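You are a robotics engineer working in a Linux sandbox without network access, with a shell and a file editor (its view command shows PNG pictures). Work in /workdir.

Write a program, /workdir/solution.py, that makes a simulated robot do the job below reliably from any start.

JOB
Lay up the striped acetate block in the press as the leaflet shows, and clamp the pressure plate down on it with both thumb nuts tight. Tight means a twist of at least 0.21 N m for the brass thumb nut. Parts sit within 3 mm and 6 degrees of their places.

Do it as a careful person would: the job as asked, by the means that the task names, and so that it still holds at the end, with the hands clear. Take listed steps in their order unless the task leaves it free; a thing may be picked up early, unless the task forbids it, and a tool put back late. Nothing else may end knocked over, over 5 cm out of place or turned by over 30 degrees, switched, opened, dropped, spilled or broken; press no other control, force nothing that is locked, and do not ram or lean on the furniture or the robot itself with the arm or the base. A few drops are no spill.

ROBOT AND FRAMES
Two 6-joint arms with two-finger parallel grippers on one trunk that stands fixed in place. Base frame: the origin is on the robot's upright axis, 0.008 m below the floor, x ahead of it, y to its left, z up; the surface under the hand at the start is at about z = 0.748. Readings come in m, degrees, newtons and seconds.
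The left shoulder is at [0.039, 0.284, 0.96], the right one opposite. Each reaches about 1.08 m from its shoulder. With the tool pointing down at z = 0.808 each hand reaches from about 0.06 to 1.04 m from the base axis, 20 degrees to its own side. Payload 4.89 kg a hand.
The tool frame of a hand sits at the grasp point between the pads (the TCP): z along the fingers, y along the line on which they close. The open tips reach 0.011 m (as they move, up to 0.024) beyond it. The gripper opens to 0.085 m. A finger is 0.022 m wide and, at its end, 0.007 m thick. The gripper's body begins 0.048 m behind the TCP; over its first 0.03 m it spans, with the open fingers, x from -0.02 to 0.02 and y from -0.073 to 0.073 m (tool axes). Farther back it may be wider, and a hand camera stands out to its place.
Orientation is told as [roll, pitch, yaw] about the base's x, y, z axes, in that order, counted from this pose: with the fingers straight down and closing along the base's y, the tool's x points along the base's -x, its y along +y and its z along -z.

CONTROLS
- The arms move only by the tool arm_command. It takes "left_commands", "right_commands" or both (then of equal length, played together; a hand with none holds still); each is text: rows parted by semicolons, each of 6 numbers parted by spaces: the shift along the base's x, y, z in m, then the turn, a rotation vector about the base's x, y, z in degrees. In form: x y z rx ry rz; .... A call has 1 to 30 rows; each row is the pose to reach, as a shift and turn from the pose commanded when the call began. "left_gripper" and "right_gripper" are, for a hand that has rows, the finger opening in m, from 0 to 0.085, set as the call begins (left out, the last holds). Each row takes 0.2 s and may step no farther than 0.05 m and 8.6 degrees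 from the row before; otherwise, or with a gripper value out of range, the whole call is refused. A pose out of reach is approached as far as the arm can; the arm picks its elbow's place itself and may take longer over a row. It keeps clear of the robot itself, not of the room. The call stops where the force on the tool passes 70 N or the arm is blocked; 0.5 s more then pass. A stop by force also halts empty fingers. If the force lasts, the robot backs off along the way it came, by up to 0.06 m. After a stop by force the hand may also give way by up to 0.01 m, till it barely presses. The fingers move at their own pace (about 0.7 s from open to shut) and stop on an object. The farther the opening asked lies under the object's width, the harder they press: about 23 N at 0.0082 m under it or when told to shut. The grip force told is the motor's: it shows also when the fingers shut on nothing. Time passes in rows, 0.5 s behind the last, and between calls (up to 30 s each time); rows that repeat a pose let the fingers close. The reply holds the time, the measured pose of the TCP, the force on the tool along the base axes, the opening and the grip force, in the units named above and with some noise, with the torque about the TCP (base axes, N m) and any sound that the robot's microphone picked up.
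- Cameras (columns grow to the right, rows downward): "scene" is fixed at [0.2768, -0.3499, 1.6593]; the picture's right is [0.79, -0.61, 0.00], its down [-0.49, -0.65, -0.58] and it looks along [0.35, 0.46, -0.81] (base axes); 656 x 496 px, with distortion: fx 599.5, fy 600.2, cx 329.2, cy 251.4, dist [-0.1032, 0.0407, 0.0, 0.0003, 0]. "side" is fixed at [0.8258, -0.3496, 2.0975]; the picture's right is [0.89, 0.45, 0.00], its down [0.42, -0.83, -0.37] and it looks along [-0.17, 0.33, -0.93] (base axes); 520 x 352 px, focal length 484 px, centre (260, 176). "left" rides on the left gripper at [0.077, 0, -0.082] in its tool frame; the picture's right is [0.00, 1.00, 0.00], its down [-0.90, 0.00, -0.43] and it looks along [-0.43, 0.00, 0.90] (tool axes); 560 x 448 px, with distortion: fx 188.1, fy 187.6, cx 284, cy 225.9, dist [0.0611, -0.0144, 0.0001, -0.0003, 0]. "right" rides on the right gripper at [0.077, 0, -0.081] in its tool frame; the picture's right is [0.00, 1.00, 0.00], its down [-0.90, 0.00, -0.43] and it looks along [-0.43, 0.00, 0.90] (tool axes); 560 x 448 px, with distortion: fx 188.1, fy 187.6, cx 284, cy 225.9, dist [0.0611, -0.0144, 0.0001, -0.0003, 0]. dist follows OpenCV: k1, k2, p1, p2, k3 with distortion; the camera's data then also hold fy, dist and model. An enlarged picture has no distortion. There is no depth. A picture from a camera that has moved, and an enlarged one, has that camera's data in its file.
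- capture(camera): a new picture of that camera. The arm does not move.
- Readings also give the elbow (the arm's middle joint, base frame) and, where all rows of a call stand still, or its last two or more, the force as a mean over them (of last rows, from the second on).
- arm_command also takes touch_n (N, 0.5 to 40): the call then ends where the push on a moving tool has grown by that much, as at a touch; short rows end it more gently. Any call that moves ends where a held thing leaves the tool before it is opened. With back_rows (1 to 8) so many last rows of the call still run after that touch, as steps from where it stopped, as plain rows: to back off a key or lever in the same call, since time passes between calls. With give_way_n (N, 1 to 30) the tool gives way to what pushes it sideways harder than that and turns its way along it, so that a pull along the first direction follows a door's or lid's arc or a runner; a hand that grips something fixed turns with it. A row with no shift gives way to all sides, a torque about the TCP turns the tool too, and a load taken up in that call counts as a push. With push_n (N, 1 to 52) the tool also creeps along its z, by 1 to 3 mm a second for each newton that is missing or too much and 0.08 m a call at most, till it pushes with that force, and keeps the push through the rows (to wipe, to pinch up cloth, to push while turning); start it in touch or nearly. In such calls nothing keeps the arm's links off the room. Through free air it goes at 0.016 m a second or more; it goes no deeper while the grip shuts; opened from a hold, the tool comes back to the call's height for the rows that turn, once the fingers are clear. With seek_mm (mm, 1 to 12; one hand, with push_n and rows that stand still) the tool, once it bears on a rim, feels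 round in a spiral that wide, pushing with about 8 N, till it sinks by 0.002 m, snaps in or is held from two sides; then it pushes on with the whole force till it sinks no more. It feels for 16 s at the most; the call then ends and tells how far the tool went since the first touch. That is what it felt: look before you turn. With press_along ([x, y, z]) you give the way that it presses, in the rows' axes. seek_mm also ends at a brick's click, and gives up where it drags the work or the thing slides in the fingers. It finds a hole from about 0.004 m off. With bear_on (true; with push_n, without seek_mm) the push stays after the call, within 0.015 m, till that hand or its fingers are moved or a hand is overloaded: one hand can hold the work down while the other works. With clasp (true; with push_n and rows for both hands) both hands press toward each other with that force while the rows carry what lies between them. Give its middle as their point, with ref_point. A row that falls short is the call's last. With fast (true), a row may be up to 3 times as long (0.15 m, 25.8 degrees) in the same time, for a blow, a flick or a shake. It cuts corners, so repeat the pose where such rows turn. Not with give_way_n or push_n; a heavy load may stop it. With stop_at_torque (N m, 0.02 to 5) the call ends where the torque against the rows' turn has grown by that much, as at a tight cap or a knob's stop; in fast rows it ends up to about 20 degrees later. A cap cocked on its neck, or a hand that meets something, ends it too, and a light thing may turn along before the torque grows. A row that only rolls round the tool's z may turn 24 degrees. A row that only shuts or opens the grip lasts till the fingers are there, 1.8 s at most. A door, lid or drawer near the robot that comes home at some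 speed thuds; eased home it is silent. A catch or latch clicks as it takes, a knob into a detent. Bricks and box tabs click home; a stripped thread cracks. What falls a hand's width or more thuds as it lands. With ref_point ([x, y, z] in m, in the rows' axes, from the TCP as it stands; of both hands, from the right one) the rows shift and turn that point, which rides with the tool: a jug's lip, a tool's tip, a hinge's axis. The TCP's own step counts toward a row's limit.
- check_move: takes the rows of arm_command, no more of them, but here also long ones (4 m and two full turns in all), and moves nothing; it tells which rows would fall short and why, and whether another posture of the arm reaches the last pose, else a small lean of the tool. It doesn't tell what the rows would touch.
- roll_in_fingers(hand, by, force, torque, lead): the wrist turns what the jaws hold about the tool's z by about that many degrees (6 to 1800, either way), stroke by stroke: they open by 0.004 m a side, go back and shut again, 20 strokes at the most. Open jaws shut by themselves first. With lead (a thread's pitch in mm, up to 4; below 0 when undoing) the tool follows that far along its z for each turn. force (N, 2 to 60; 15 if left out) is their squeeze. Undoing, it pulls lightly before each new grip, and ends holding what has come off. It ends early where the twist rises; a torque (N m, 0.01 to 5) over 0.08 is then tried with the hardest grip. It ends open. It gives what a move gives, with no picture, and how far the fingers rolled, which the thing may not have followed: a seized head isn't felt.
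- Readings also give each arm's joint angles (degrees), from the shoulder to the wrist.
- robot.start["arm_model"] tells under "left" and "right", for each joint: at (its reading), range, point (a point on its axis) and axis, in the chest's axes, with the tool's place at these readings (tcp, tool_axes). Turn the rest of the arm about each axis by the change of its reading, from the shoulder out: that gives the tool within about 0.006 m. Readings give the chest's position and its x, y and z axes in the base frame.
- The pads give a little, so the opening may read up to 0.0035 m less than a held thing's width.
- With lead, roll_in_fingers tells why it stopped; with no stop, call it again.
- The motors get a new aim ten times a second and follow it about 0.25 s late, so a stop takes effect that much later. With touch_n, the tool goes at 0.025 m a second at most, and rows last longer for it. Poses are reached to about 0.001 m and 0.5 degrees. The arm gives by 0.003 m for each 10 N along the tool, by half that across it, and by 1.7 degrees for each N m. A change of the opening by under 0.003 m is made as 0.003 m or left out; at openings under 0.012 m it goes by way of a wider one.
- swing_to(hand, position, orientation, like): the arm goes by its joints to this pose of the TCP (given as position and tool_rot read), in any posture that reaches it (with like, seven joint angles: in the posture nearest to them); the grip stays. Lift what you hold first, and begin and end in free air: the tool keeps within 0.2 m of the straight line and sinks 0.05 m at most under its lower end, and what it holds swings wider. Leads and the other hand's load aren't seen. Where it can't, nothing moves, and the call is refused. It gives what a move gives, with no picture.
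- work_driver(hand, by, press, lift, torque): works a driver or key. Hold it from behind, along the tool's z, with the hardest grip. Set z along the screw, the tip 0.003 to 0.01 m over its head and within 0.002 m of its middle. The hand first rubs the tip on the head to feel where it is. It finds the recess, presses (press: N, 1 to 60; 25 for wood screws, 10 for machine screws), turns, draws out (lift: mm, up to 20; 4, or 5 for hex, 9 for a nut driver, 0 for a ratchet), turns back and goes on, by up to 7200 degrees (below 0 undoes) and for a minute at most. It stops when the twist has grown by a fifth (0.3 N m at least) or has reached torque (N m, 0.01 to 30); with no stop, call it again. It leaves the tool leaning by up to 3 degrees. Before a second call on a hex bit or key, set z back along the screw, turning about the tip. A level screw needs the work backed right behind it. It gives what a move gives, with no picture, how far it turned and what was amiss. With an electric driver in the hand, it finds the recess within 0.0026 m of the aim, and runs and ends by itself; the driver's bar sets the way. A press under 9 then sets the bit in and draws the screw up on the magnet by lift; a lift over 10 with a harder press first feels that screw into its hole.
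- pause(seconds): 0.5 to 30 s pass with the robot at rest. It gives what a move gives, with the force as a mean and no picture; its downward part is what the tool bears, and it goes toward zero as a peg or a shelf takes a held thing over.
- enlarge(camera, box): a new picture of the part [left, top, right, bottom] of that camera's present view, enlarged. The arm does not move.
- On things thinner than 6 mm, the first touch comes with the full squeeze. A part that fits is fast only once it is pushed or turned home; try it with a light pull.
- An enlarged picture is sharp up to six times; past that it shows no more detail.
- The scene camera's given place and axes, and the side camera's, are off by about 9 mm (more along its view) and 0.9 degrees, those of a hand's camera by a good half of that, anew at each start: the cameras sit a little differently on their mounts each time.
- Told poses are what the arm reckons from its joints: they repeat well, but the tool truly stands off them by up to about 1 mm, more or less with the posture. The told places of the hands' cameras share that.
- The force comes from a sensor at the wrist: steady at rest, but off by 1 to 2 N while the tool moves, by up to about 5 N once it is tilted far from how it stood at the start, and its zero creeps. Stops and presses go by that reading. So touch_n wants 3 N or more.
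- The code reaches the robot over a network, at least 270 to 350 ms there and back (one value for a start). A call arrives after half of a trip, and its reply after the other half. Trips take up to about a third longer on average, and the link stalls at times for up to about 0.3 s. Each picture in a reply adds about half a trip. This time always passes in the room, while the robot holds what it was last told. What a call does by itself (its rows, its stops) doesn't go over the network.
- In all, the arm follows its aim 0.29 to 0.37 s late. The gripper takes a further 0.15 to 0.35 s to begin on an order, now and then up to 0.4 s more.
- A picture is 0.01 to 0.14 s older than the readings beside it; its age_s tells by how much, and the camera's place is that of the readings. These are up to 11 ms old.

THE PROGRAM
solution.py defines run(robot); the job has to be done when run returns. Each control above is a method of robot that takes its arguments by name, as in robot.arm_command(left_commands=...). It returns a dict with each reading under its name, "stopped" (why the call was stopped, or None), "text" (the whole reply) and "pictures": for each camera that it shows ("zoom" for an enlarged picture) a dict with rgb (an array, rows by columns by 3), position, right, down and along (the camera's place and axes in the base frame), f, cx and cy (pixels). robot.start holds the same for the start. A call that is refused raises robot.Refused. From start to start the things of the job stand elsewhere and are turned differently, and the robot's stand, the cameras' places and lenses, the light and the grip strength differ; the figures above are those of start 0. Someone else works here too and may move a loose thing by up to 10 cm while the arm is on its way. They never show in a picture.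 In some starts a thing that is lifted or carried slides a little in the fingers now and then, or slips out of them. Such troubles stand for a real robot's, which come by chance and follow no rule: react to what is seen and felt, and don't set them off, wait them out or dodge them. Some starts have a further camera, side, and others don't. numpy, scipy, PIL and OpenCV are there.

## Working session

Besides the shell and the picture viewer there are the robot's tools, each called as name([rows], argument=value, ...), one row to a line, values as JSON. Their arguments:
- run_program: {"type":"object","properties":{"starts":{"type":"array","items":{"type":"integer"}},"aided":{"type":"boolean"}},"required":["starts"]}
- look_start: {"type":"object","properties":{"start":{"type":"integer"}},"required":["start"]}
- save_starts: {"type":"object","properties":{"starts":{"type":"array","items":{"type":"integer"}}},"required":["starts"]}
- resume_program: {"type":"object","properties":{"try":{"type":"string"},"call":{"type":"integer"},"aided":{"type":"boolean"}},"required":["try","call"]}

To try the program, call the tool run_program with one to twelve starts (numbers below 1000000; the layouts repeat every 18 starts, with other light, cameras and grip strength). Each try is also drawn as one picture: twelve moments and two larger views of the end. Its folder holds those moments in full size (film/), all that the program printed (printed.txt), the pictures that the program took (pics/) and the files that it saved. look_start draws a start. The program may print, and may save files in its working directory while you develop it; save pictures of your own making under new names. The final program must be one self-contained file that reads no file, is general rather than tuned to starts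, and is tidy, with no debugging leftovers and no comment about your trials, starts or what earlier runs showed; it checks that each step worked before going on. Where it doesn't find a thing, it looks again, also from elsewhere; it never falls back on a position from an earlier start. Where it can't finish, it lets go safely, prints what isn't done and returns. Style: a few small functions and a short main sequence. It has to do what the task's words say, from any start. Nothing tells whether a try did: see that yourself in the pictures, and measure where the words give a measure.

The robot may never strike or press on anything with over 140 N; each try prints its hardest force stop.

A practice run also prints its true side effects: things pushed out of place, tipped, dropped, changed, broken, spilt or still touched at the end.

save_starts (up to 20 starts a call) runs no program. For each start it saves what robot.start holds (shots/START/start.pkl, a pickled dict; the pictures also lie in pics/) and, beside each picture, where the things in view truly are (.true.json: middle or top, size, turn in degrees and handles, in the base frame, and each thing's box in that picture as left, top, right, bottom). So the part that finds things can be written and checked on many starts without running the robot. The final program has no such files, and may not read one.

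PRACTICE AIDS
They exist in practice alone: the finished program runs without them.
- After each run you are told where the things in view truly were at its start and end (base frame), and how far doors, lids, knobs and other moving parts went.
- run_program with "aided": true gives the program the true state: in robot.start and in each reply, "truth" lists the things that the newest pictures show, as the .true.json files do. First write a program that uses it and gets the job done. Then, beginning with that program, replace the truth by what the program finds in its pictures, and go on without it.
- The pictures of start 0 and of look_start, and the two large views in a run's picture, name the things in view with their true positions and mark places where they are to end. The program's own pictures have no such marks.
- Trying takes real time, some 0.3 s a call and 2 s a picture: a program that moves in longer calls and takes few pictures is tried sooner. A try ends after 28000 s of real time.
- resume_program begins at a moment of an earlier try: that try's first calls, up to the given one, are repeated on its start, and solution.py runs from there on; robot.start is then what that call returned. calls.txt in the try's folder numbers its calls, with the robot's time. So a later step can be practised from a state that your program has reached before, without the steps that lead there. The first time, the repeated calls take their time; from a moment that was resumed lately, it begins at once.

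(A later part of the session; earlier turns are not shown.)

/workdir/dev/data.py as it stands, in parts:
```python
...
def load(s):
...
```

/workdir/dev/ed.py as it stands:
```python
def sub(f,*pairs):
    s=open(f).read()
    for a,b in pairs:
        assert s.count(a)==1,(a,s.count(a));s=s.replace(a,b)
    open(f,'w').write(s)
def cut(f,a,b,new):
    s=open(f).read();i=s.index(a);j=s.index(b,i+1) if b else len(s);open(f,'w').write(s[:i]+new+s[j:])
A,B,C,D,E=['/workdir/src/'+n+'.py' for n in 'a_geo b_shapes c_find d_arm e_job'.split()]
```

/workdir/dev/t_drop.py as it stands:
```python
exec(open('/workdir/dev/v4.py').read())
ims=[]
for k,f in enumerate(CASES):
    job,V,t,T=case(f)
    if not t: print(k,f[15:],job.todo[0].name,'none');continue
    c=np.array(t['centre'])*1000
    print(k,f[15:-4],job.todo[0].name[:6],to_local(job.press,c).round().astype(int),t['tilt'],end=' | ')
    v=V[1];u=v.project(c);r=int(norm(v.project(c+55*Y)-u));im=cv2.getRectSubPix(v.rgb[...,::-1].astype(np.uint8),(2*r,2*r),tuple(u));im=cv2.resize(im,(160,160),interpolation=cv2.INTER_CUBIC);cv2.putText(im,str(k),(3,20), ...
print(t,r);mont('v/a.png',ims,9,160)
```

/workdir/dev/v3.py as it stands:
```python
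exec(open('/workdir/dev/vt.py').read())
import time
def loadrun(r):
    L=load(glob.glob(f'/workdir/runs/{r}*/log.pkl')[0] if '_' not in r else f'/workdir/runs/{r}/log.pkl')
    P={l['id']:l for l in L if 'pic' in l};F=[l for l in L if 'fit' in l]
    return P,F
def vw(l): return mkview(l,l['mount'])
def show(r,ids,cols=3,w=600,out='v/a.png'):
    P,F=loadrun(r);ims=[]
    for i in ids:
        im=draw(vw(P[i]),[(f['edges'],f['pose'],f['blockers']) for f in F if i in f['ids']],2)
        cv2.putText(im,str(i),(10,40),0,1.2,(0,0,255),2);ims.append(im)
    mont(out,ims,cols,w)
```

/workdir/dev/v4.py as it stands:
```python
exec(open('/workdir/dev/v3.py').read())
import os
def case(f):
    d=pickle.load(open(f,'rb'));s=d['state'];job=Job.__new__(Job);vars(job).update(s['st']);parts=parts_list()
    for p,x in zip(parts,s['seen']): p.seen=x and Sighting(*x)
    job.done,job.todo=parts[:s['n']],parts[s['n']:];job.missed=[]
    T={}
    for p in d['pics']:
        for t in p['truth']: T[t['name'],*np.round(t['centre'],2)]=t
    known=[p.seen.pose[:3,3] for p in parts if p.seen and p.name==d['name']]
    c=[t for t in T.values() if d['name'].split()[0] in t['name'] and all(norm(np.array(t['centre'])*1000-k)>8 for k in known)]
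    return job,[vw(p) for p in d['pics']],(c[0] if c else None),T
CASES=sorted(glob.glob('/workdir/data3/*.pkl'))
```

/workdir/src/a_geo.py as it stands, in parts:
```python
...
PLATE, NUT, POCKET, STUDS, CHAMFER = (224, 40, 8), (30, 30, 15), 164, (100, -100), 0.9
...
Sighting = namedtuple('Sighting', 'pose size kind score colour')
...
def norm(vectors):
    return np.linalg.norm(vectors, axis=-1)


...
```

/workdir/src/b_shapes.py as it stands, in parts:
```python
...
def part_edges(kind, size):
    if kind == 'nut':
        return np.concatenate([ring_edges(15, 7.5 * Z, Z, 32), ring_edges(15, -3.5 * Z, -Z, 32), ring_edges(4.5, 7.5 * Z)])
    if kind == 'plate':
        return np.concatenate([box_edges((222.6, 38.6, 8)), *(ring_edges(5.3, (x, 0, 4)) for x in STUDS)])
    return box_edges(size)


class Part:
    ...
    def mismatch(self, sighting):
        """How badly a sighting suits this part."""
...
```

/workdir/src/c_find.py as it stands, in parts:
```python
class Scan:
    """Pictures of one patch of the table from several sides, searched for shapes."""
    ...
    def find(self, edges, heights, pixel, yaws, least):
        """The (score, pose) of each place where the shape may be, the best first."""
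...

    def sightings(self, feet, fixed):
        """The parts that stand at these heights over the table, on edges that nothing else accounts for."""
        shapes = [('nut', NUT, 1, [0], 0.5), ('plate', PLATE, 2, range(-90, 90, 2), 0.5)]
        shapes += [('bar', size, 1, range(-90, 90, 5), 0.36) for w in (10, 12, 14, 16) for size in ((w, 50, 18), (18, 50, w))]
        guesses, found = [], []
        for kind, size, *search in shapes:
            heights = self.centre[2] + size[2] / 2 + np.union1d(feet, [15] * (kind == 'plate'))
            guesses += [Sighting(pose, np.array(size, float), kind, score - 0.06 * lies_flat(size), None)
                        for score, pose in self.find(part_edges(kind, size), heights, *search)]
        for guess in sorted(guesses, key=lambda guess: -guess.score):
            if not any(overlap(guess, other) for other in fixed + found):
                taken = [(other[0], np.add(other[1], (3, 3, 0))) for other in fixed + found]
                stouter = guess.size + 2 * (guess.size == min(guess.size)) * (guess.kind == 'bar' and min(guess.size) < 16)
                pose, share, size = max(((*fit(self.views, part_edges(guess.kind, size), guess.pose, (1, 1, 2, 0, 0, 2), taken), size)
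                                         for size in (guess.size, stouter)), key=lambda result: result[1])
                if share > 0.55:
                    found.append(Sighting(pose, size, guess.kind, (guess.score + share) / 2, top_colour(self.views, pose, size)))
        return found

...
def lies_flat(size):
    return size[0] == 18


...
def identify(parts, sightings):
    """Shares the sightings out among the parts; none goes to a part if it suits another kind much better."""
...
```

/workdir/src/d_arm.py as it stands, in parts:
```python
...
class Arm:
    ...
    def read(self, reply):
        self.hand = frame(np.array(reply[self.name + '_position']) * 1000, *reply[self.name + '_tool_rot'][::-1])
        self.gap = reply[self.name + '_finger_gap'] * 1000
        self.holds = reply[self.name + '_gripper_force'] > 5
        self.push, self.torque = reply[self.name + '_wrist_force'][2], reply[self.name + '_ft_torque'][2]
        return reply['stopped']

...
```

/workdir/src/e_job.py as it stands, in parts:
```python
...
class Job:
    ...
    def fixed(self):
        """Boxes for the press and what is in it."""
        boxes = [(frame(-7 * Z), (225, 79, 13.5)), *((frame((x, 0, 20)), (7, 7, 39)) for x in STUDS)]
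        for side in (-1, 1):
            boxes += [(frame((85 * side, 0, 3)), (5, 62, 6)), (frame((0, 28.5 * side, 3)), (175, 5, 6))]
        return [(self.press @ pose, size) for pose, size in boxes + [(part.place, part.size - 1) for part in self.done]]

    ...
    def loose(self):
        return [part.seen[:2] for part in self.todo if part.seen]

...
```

View /workdir/v/a.png

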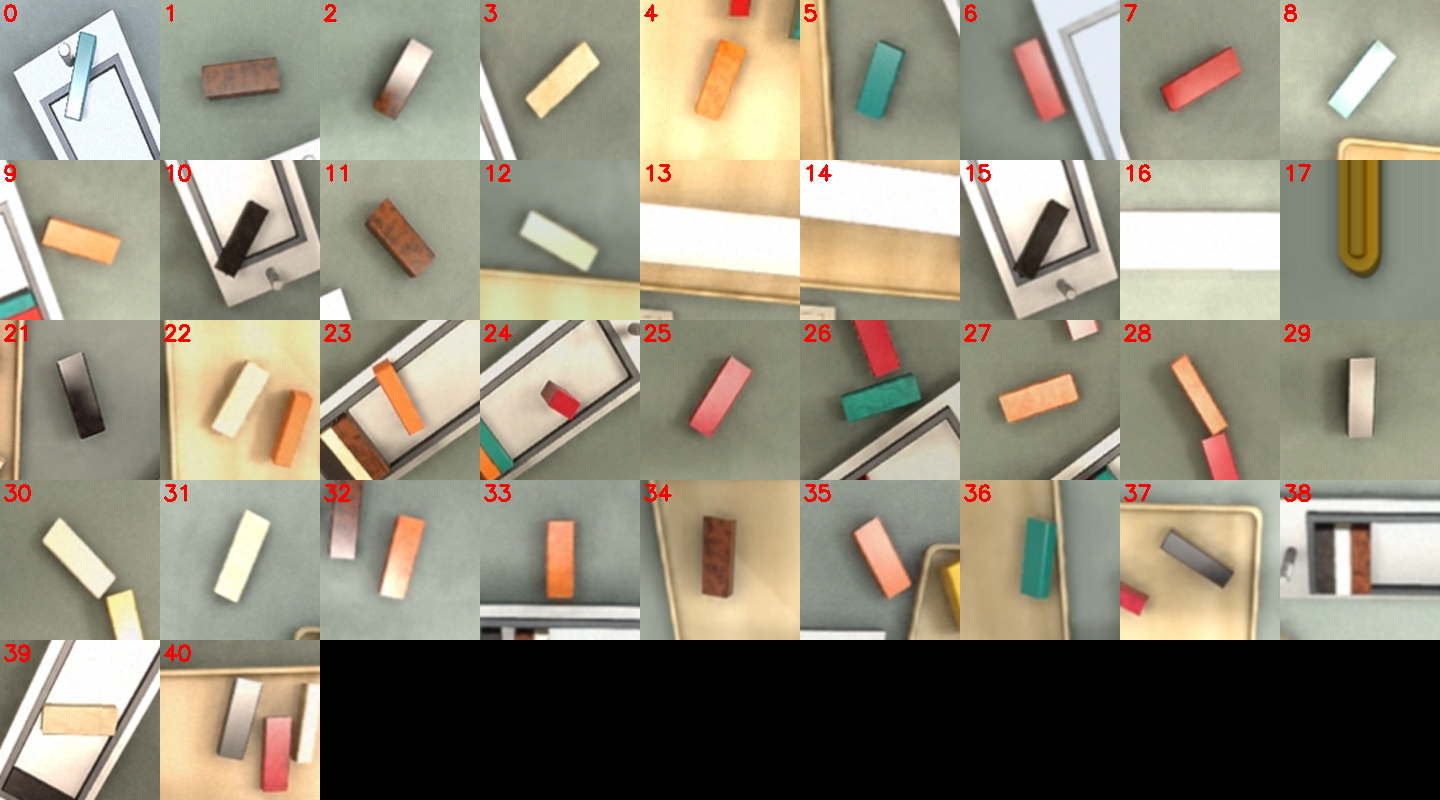

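```bash
cd /workdir && cp -r src src_bak_028 && python3 - <<'E'
exec(open('dev/ed.py').read())
cut(C,"    def sightings(","        for guess in sorted(guesses",'''    def sightings(self, feet, fixed):
        """The parts that stand at these heights over the table, on edges that nothing else accounts for."""
        shapes = [('nut', NUT, 1, [0], 0.5), ('plate', PLATE, 2, range(-90, 90, 2), 0.5)]
        shapes += [('bar', size, 1, range(-90, 90, 5), 0.36) for w in (10, 12, 14, 16) for size in ((w, 50, 18), (18, 50, w), (18, w, 50))]
        guesses, found = [], []
        for foot in feet:
            for kind, size, *search in shapes:
                height = self.centre[2] + size[2] / 2 + foot + 10 * (kind == 'plate' and foot == 5)
                guesses += [Sighting(pose, np.array(size, float), kind, score - 0.06 * lies_flat(size) - 0.1 * (size[2] == 50), None)
                            for score, pose in self.find(part_edges(kind, size), [height], *search)]
            self.layers.clear()
''')
E
cat > dev/t_search.py <<'E'
exec(open('/workdir/dev/v4.py').read())
from multiprocessing import Pool
def one(k):
    job,V,t,T=case(CASES[k])
    if not t: return ''
    c=np.array(t['centre'])*1000;t0=time.time()
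    S=Scan(V,np.r_[c[:2].round(-1),job.table],120).sightings(range(0,40,5),job.fixed()+job.loose())
    p=job.todo[0];identify([q for q in job.todo if not q.seen],S)
    o=f"{k} {p.name[:3]} t{t['tilt']} "+('OK ' if p.seen and norm(p.seen.pose[:3,3]-c)<15 else 'MISS ')
    for s in S:
        d=s.pose[:3,3]-c
        if norm(d)<25: o+=f"*{d.round().astype(int)}{s.size.astype(int)} {s.score:.2f} m{p.mismatch(s):.0f} "
        elif min(norm(np.array(x['centre'])*1000-s.pose[:3,3]) for x in T.values())>12: o+=f"F{s.size.astype(int)}z{s.pose[2,3]-job.table:.0f} {s.score:.2f} m{p.mismatch(s):.0f} "
    return ' '.join(o.split())
with Pool(2) as P: print('\n'.join(filter(None,P.map(one,[int(a) for a in sys.argv[1:]] or range(len(CASES))))))
E
time OMP_NUM_THREADS=1 OPENBLAS_NUM_THREADS=1 python3 dev/t_search.py
```

```text
0 tea t0 OK *[0 1 0][10 50 18] 0.69 m5 F[10 50 18]z45 0.62 m356 F[10 50 18]z46 0.49 m233 F[12 50 18]z36 0.48 m258
1 bro t90 OK *[0 1 0][18 50 14] 0.84 m1 F[10 50 18]z42 0.62 m25 *[ 0 1 10][14 50 18] 0.47 m13 F[18 50 16]z28 0.46 m46
2 bro t90 OK *[0 1 0][18 50 14] 0.78 m1 *[-1 0 3][18 50 12] 0.62 m7 *[-2 0 4][18 50 12] 0.58 m9 *[-2 0 4][18 50 14] 0.61 m6
3 cre t90 OK *[ 1 1 -1][18 50 12] 0.78 m4 *[0 0 2][18 50 10] 0.73 m3 *[ 0 -1 2][18 50 12] 0.63 m8 *[-3 -5 12][18 50 10] 0.45 m16
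4 ora t90 OK *[ 1 0 -1][18 50 12] 0.88 m1 *[0 0 2][18 50 10] 0.70 m4 F[12 50 18]z32 0.48 m65 *[-1 -2 11][18 50 10] 0.51 m12
5 tea t90 OK *[1 0 0][18 50 12] 0.74 m3 *[-1 1 3][18 50 12] 0.62 m6 *[-3 1 8][18 50 12] 0.48 m13 F[10 50 18]z23 0.50 m834
6 red t90 OK F[16 50 18]z38 0.69 m29 *[ 1 0 -2][18 50 14] 0.75 m3 F[16 50 18]z41 0.64 m38 *[0 1 2][18 50 10] 0.67 m5 *[-1 2 14][12 50 18] 0.49 m11
7 red t90 OK *[0 0 0][18 50 10] 0.81 m3 *[-1 -1 2][18 50 12] 0.69 m3 *[-1 -2 4][18 50 12] 0.66 m4 *[-1 -2 5][18 50 14] 0.51 m12
8 tea t90 OK *[ 0 1 -1][18 50 10] 0.84 m1 *[-1 -1 2][18 50 10] 0.60 m6 F[12 50 18]z39 0.48 m644
9 ora t90 OK F[10 50 18]z41 0.70 m22 *[ 1 1 -1][18 50 12] 0.79 m2 F[16 50 18]z41 0.66 m12 F[10 50 18]z45 0.60 m30 F[14 50 18]z43 0.60 m11 F[10 50 18]z44 0.60 m24 F[14 50 18]z48 0.59 m352 *[-1 0 2][18 50 12] 0.61 m6 F[18 12 50]z55 0.40 m98
10 bla t170 OK *[0 1 0][14 50 18] 0.69 m6 F[12 50 18]z21 0.49 m101
11 bro t90 OK *[ 0 0 -1][18 50 14] 0.79 m4 *[ 0 -1 2][18 50 14] 0.69 m6 *[-1 -3 6][18 50 14] 0.49 m14 F[18 50 14]z26 0.45 m42
12 cre t90 OK *[ 1 0 -1][18 50 12] 0.71 m4 *[-2 2 13][14 50 18] 0.55 m23
13 pre t0 OK *[ 0 0 -1][224 40 8] 0.81 m0 *[-1 0 1][224 40 8] 0.61 m5 F[12 50 18]z13 0.49 m1000
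14 pre t0 MISS F[224 40 8]z17 0.65 m3 F[12 50 18]z17 0.48 m1000 F[18 50 14]z31 0.48 m1000
15 bla t171 OK *[0 0 1][14 50 18] 0.68 m3 F[12 50 18]z22 0.56 m95
16 pre t0 OK *[1 1 0][224 40 8] 0.74 m1
17 thu t177 MISS
21 bla t90 OK *[-2 1 -1][18 50 14] 0.85 m1 *[-2 1 4][18 50 10] 0.60 m13 *[-11 0 17][10 50 18] 0.48 m20
22 cre t90 OK *[-1 -1 -1][18 50 12] 0.58 m8 F[12 50 18]z39 0.51 m42 F[10 50 18]z39 0.49 m42 F[16 50 18]z17 0.47 m69 *[-3 -3 14][14 50 18] 0.48 m25 F[18 50 10]z35 0.44 m25 F[18 50 16]z17 0.46 m84
23 ora t169 OK *[-2 -1 -2][12 50 18] 0.70 m2 F[18 50 10]z40 0.51 m21 *[ 14 -14 -6][18 50 12] 0.52 m37 F[10 50 18]z43 0.47 m63
24 red t90 OK F[12 50 18]z42 0.62 m55 *[-1 -1 0][18 12 50] 0.72 m2 F[10 50 18]z42 0.52 m29 F[16 50 18]z36 0.49 m32
25 red t90 OK *[-1 -1 -1][18 50 12] 0.78 m1 *[-3 -2 3][18 50 10] 0.65 m6 *[-3 -2 5][18 50 10] 0.67 m5 *[-4 -3 6][18 50 12] 0.54 m9
26 tea t90 OK *[-1 0 -2][18 50 12] 0.73 m6 F[18 50 12]z19 0.55 m860 *[-3 -1 11][14 50 18] 0.55 m16 F[18 50 10]z36 0.51 m25 F[18 50 14]z43 0.46 m673 F[18 50 12]z40 0.47 m17
27 ora t90 OK *[-1 -1 -1][18 50 12] 0.77 m3 F[18 50 12]z35 0.51 m162 F[12 50 18]z41 0.52 m47 F[18 50 16]z43 0.50 m58 *[-3 0 2][18 50 12] 0.59 m8 F[18 50 12]z36 0.49 m11 *[-3 -1 4][18 50 10] 0.63 m8 *[-3 0 3][18 50 12] 0.57 m9 *[-3 0 2][18 50 14] 0.53 m13 F[18 50 14]z42 0.45 m369
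28 ora t180 OK *[-2 0 0][12 50 18] 0.83 m4 *[-2 0 3][10 50 18] 0.65 m8
29 bla t90 OK *[-1 0 0][18 50 14] 0.75 m3 *[ -1 -16 1][14 50 18] 0.49 m15 *[-3 -2 5][18 50 14] 0.49 m13
30 cre t90 OK *[0 0 1][18 50 12] 0.77 m2 *[0 0 2][18 50 10] 0.79 m0 *[0 0 1][18 50 12] 0.76 m2 *[0 2 5][14 50 18] 0.52 m16
31 cre t90 OK *[-1 1 -1][18 50 12] 0.77 m2 *[-1 0 1][18 50 10] 0.75 m1 *[-1 0 -1][18 50 14] 0.73 m8 *[-1 0 -1][18 50 14] 0.71 m9 *[-1 -1 9][18 50 10] 0.47 m12
32 ora t90 OK *[-1 0 -1][18 50 12] 0.73 m3 *[-2 -1 2][18 50 10] 0.73 m4 F[18 50 10]z17 0.52 m611 F[14 50 18]z25 0.47 m617
33 ora t90 OK *[ 0 0 -2][18 50 12] 0.87 m1 *[-1 0 1][18 50 12] 0.73 m2 *[-3 0 14][18 50 16] 0.58 m15 F[18 50 16]z36 0.51 m27 F[18 50 10]z34 0.50 m71
34 bro t90 OK *[-1 -2 -1][18 50 14] 0.91 m1 *[-3 1 3][18 50 12] 0.49 m13
35 ora t90 OK *[ 0 1 -1][18 50 14] 0.69 m5 *[-4 -3 6][18 50 12] 0.54 m9
36 tea t115 OK *[ 0 -3 -4][14 50 18] 0.58 m13
37 bla t0 OK *[-1 -2 -1][12 50 18] 0.81 m3 F[12 50 18]z23 0.51 m84 *[-7 4 9][12 50 18] 0.47 m15
38 bro t180 OK *[-3 1 2][12 50 18] 0.88 m4 F[16 50 18]z43 0.61 m31 *[-15 1 19][14 50 18] 0.58 m9
39 cre t107 OK *[ 0 -1 -2][18 50 14] 0.65 m13 F[18 50 12]z35 0.50 m62 *[ 0 -1 14][18 50 12] 0.44 m18
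40 bla t90 OK *[-6 -2 5][16 50 18] 0.53 m11
real	2m58.979s
user	5m10.717s
sys	0m9.909s
```

```bash
cd /workdir
sed -n '136,142p;216,223p' runs/024_start6/out.txt | cut -c1-200; grep -c "did not arrive (out" runs/02[04]_*/out.txt | grep -v ":0"; grep -h "^Mishap" runs/024_*/out.txt | sed 's/the [a-z]* bar/bar/; s/row [0-9]*//; s/left\|right//g' | cut -c1-90 | sort | uniq -c
```

```text
   fit inspect pic65 q=1.00 [ 0.4  0.5  0.6 -0.  -0.   0.2] red a [ 0.8 -0.1  0.7] 0
   #314 l {'gripper': 0.038} [712.5 424.1 768.5  -0.2  -0.1 -86.9] F [-0.1, 1.0, 0.8] T 0.0 gap 50.0 38.9 
insert #314 t=687 red bar left turn0 lean0 open58.0
DROP red bar [802.2 106.9 837.5  -7.5  27.4 -52.9] [('red a', [810.0, -76.0, 747.0], 0), ('red a', [811.0, 142.0, 772.0], 90)]
Mishap: dropped on purpose.
Mishap: the left arm did not arrive (out of reach).
bring #320 t=697 red bar
   fit inspect pic100 q=0.78 [ 1.4 -0.   0.9 -0.  -0.   0.1] red a [ 0.1 -0.1  0.7] 180
bring #482 t=1106 teal bar
pick #482 t=1106 teal bar left turn0 lean0 open58.0
   fit inspect pic101 q=1.00 [ 0.2  0.4  0.6 -0.  -0.   0.2] teal  [ 0.7 -0.4  0.6] 0
   #489 l {'gripper': 0.038} [710.7 471.5 768.7   0.    0.1 -87.4] F [-0.4, 0.9, 1.4] T 0.03 gap 50.0 38.6 
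insert #489 t=1118 teal bar left turn0 lean0 open58.0
Mishap: the left arm did not arrive (out of reach).
set_aside #490 t=1122 teal bar left turn0 lean0 open58.0
runs/020_start15/out.txt:4
runs/024_start6/out.txt:3
runs/024_start7/out.txt:1
     12 Mishap: bar does not go into its place.
      8 Mishap: bar has slipped in the fingers.
     52 Mishap: bar is not where it should be.
     29 Mishap: dropped on purpose.
     10 Mishap: something is in the way at bar.
      4 Mishap: the  arm did not arrive (out of reach).
      8 Mishap: the  arm did not arrive (stopped in  ( hand): the held thing  the tool; the comman
     17 Mishap: the fingers missed bar.
      1 Mishap: the pressure plate does not go into its place.
```

```bash
cd /workdir && sed -n '489,492p' runs/024_start6/calls.txt | cut -c1-200; python3 - <<'E'
exec(open('/workdir/dev/v4.py').read())
s=pickle.load(open('runs/024_start6/state482.pkl','rb'));print(six(s['st']['press']),s['st']['spot'])
E
sed -n '223,236p' runs/024_start6/out.txt | cut -c1-160; grep -B3 "fingers missed" runs/024_*/out.txt | grep "gripper\|inspect" | sed 's/runs.024_//; s/.out.txt//; s/  */ /g; s/F \[.*gap/gap/' | cut -c1-130 | head -34
```

```text
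489 1117.8 s arm_command
490 1121.8 s arm_command
491 1124.5 s arm_command
492 1126.1 s arm_command
[827.98 113.64 746.82  -0.    -0.   -52.94] [586.91  70.   732.37]
set_aside #490 t=1122 teal bar left turn0 lean0 open58.0
DROP teal bar [718.2 105.2 837.5   3.3 -22.1   6.7] [('teal ', [748.0, 121.0, 739.0], 90), ('teal ', [844.0, 94.0, 756.0], 0)]
Mishap: dropped on purpose.
bring #496 t=1131 teal bar
search #496 t=1131 teal bar
survey #496 t=1131 [array([714.8, 108. , 823.4])] range(0, 40, 5)
   tea[747. 121. 737.]0L ora[792. 422. 747.]0 bro[ 814. -233.  747.]0 cre[ 768. -155.  747.]0 bla[ 734. -236.  748.]0 pre[879. 380. 752.]0 thu[ 898. -211.  746.
pick #506 t=1145 teal bar left turn0 lean-20 open58.0
   fit inspect pic105 q=0.61 [-0.1 -0.1  2.   0.  -0.  -0.4] teal  [-1.1  0.3  0.5] 90
   #513 l {'gripper': 0.038} [736.1 118.2 759.4   0.1 -19.9  18.1] F [0.3, 0.1, 1.1] T 0.04 gap 50.0 38.7 
set_aside #513 t=1184 teal bar left turn0 lean-20 open58.0
   #515 l {'touch_n': 5} [587.7  86.1 761.7   0.3  54.9  90.5] F [-1.1, 0.8, 1.8] T 0.08 gap 50.0 39.0 stopped in row 8 (left hand): the force on the tool chang
   short 29.2
bring #517 t=1193 teal bar
start10- fit inspect pic18 q=0.76 [-0.6 -0.1 -0.1 4.5 2.1 -1.2] black [-0. 0.5 0.2] 170
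start10- fit inspect pic18 q=0.80 [-0.6 -0.1 0.3 -1.9 14.6 0.4] black [-0.1 0.5 0.5] 170
start10- #77 l {'gripper': 0.038} [697.6 52.2 792.9 -0.2 -0.1 62.4] gap 37.4 15.1 
start15- fit inspect pic14 q=1.00 [-0.9 1.1 0.8 -0. -0. 0.2] black [ 0.8 -1. -0.8] 0
start6- fit inspect pic144 q=0.41 [ 0.2 0.9 -0.4 -0. 0. 1. ] yello [-1.5 -2. 14. ] 90
start6- fit inspect pic144 q=0.80 [-1.7 0.2 -2.4 -1. 7.3 -0.3] yello [-11.4 -2.9 7.9] 90
start6- fit inspect pic148 q=0.41 [-0.3 1.2 -0.8 0. 0. 0.2] yello [-0.4 -1.9 12.5] 90
start6- fit inspect pic148 q=0.80 [ 0.2 0.9 -4.4 -5.5 20.4 0.7] yello [-6.2 -1.3 7. ] 90
start6- fit inspect pic152 q=0.37 [-0.6 -0.2 -0.5 -0. 0. 0.5] cream [-1.9 -1.5 10.7] 90
start6- fit inspect pic152 q=0.81 [-3.5 -0.9 -5.2 -5.3 7.9 1.2] cream [-5.6 -1.2 5.3] 90
start6- fit inspect pic198 q=0.67 [-0.4 2.9 3.3 0. -0. 1.9] press [118.4 11.6 -2.6] 0
start6- fit inspect pic239 q=0.62 [ 0.3 2.2 2.7 0. -0. 0.5] press [117.9 10.2 -3.3] 0
start6- fit inspect pic243 q=0.61 [-1.1 0.2 -1.5 0. -0. -0.6] teal [ 9.1 -4.5 15.5] 0
start7- fit inspect pic60 q=0.77 [-4. -0.1 -1. 2.3 -1.2 0. ] orang [-1.1 0.3 12.5] 90
start7- fit inspect pic60 q=0.73 [-3.8 -1. -2.2 3. -0.7 -1.3] orang [-1. -2.2 11.4] 90
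start7- fit inspect pic60 q=0.82 [-3.9 2.4 -0.9 3. -0.7 -2.7] orang [-1.1 -0.5 12.3] 90
start7- fit inspect pic328 q=0.69 [-0.8 3.1 0.5 0. -0. -0.7] brown [ 0.2 -1.6 13.9] 90
start7- fit inspect pic348 q=0.65 [ 2.9 -1.5 3.1 0. 0. -0.9] brown [-2.2 -6.2 15.5] 90
start7- fit inspect pic352 q=0.61 [-2.8 2.1 1. -0. -0. -0.2] cream [-3.1 0.9 15.9] 180
start7- fit inspect pic359 q=0.63 [ 0.2 1.4 3.4 -0. -0. 0.7] brown [-1.5 -6. 14.9] 90
start8- fit inspect pic18 q=0.70 [-1.5 -4.6 3.3 0. 0. -0.2] black [-5. 0.8 8.2] 90
start8- fit inspect pic63 q=0.74 [-0.3 1.7 0. 0.6 4.1 -1.5] cream [-2.7 -1. 14.6] 90
start8- fit inspect pic63 q=0.72 [-0.3 -0.7 -0.2 0.1 4.2 1.7] cream [-2.7 0.1 14.7] 90
start8- fit inspect pic63 q=0.80 [-0.2 2. 0.1 4.3 4.5 -2. ] cream [-2.7 -1.6 14.4] 90
start8- fit inspect pic67 q=0.72 [-0.4 -0.3 -0.2 0.2 4.3 1.4] cream [-3. 0.5 14.6] 90
start8- fit inspect pic67 q=0.71 [-1.2 -1.4 -1.6 -5.1 -2.1 1.4] cream [-9.5 -1.8 10.8] 90
start8- fit inspect pic67 q=0.80 [-0.4 2.4 0.2 4.6 4.7 -2.1] cream [-2.9 -1.2 14.3] 90
start8- fit inspect pic71 q=0.70 [-0.5 -0.8 -0.1 0. 4.3 1.7] cream [-3.1 0.2 14.7] 90
start8- fit inspect pic71 q=0.71 [-1.2 -1.9 -1.6 -5.4 -2.1 1.5] cream [-9.6 -2.1 10.9] 90
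start8- fit inspect pic71 q=0.80 [-0.4 2. -0. 4.1 4.7 -1.9] cream [-2.9 -1.5 14.3] 90
```

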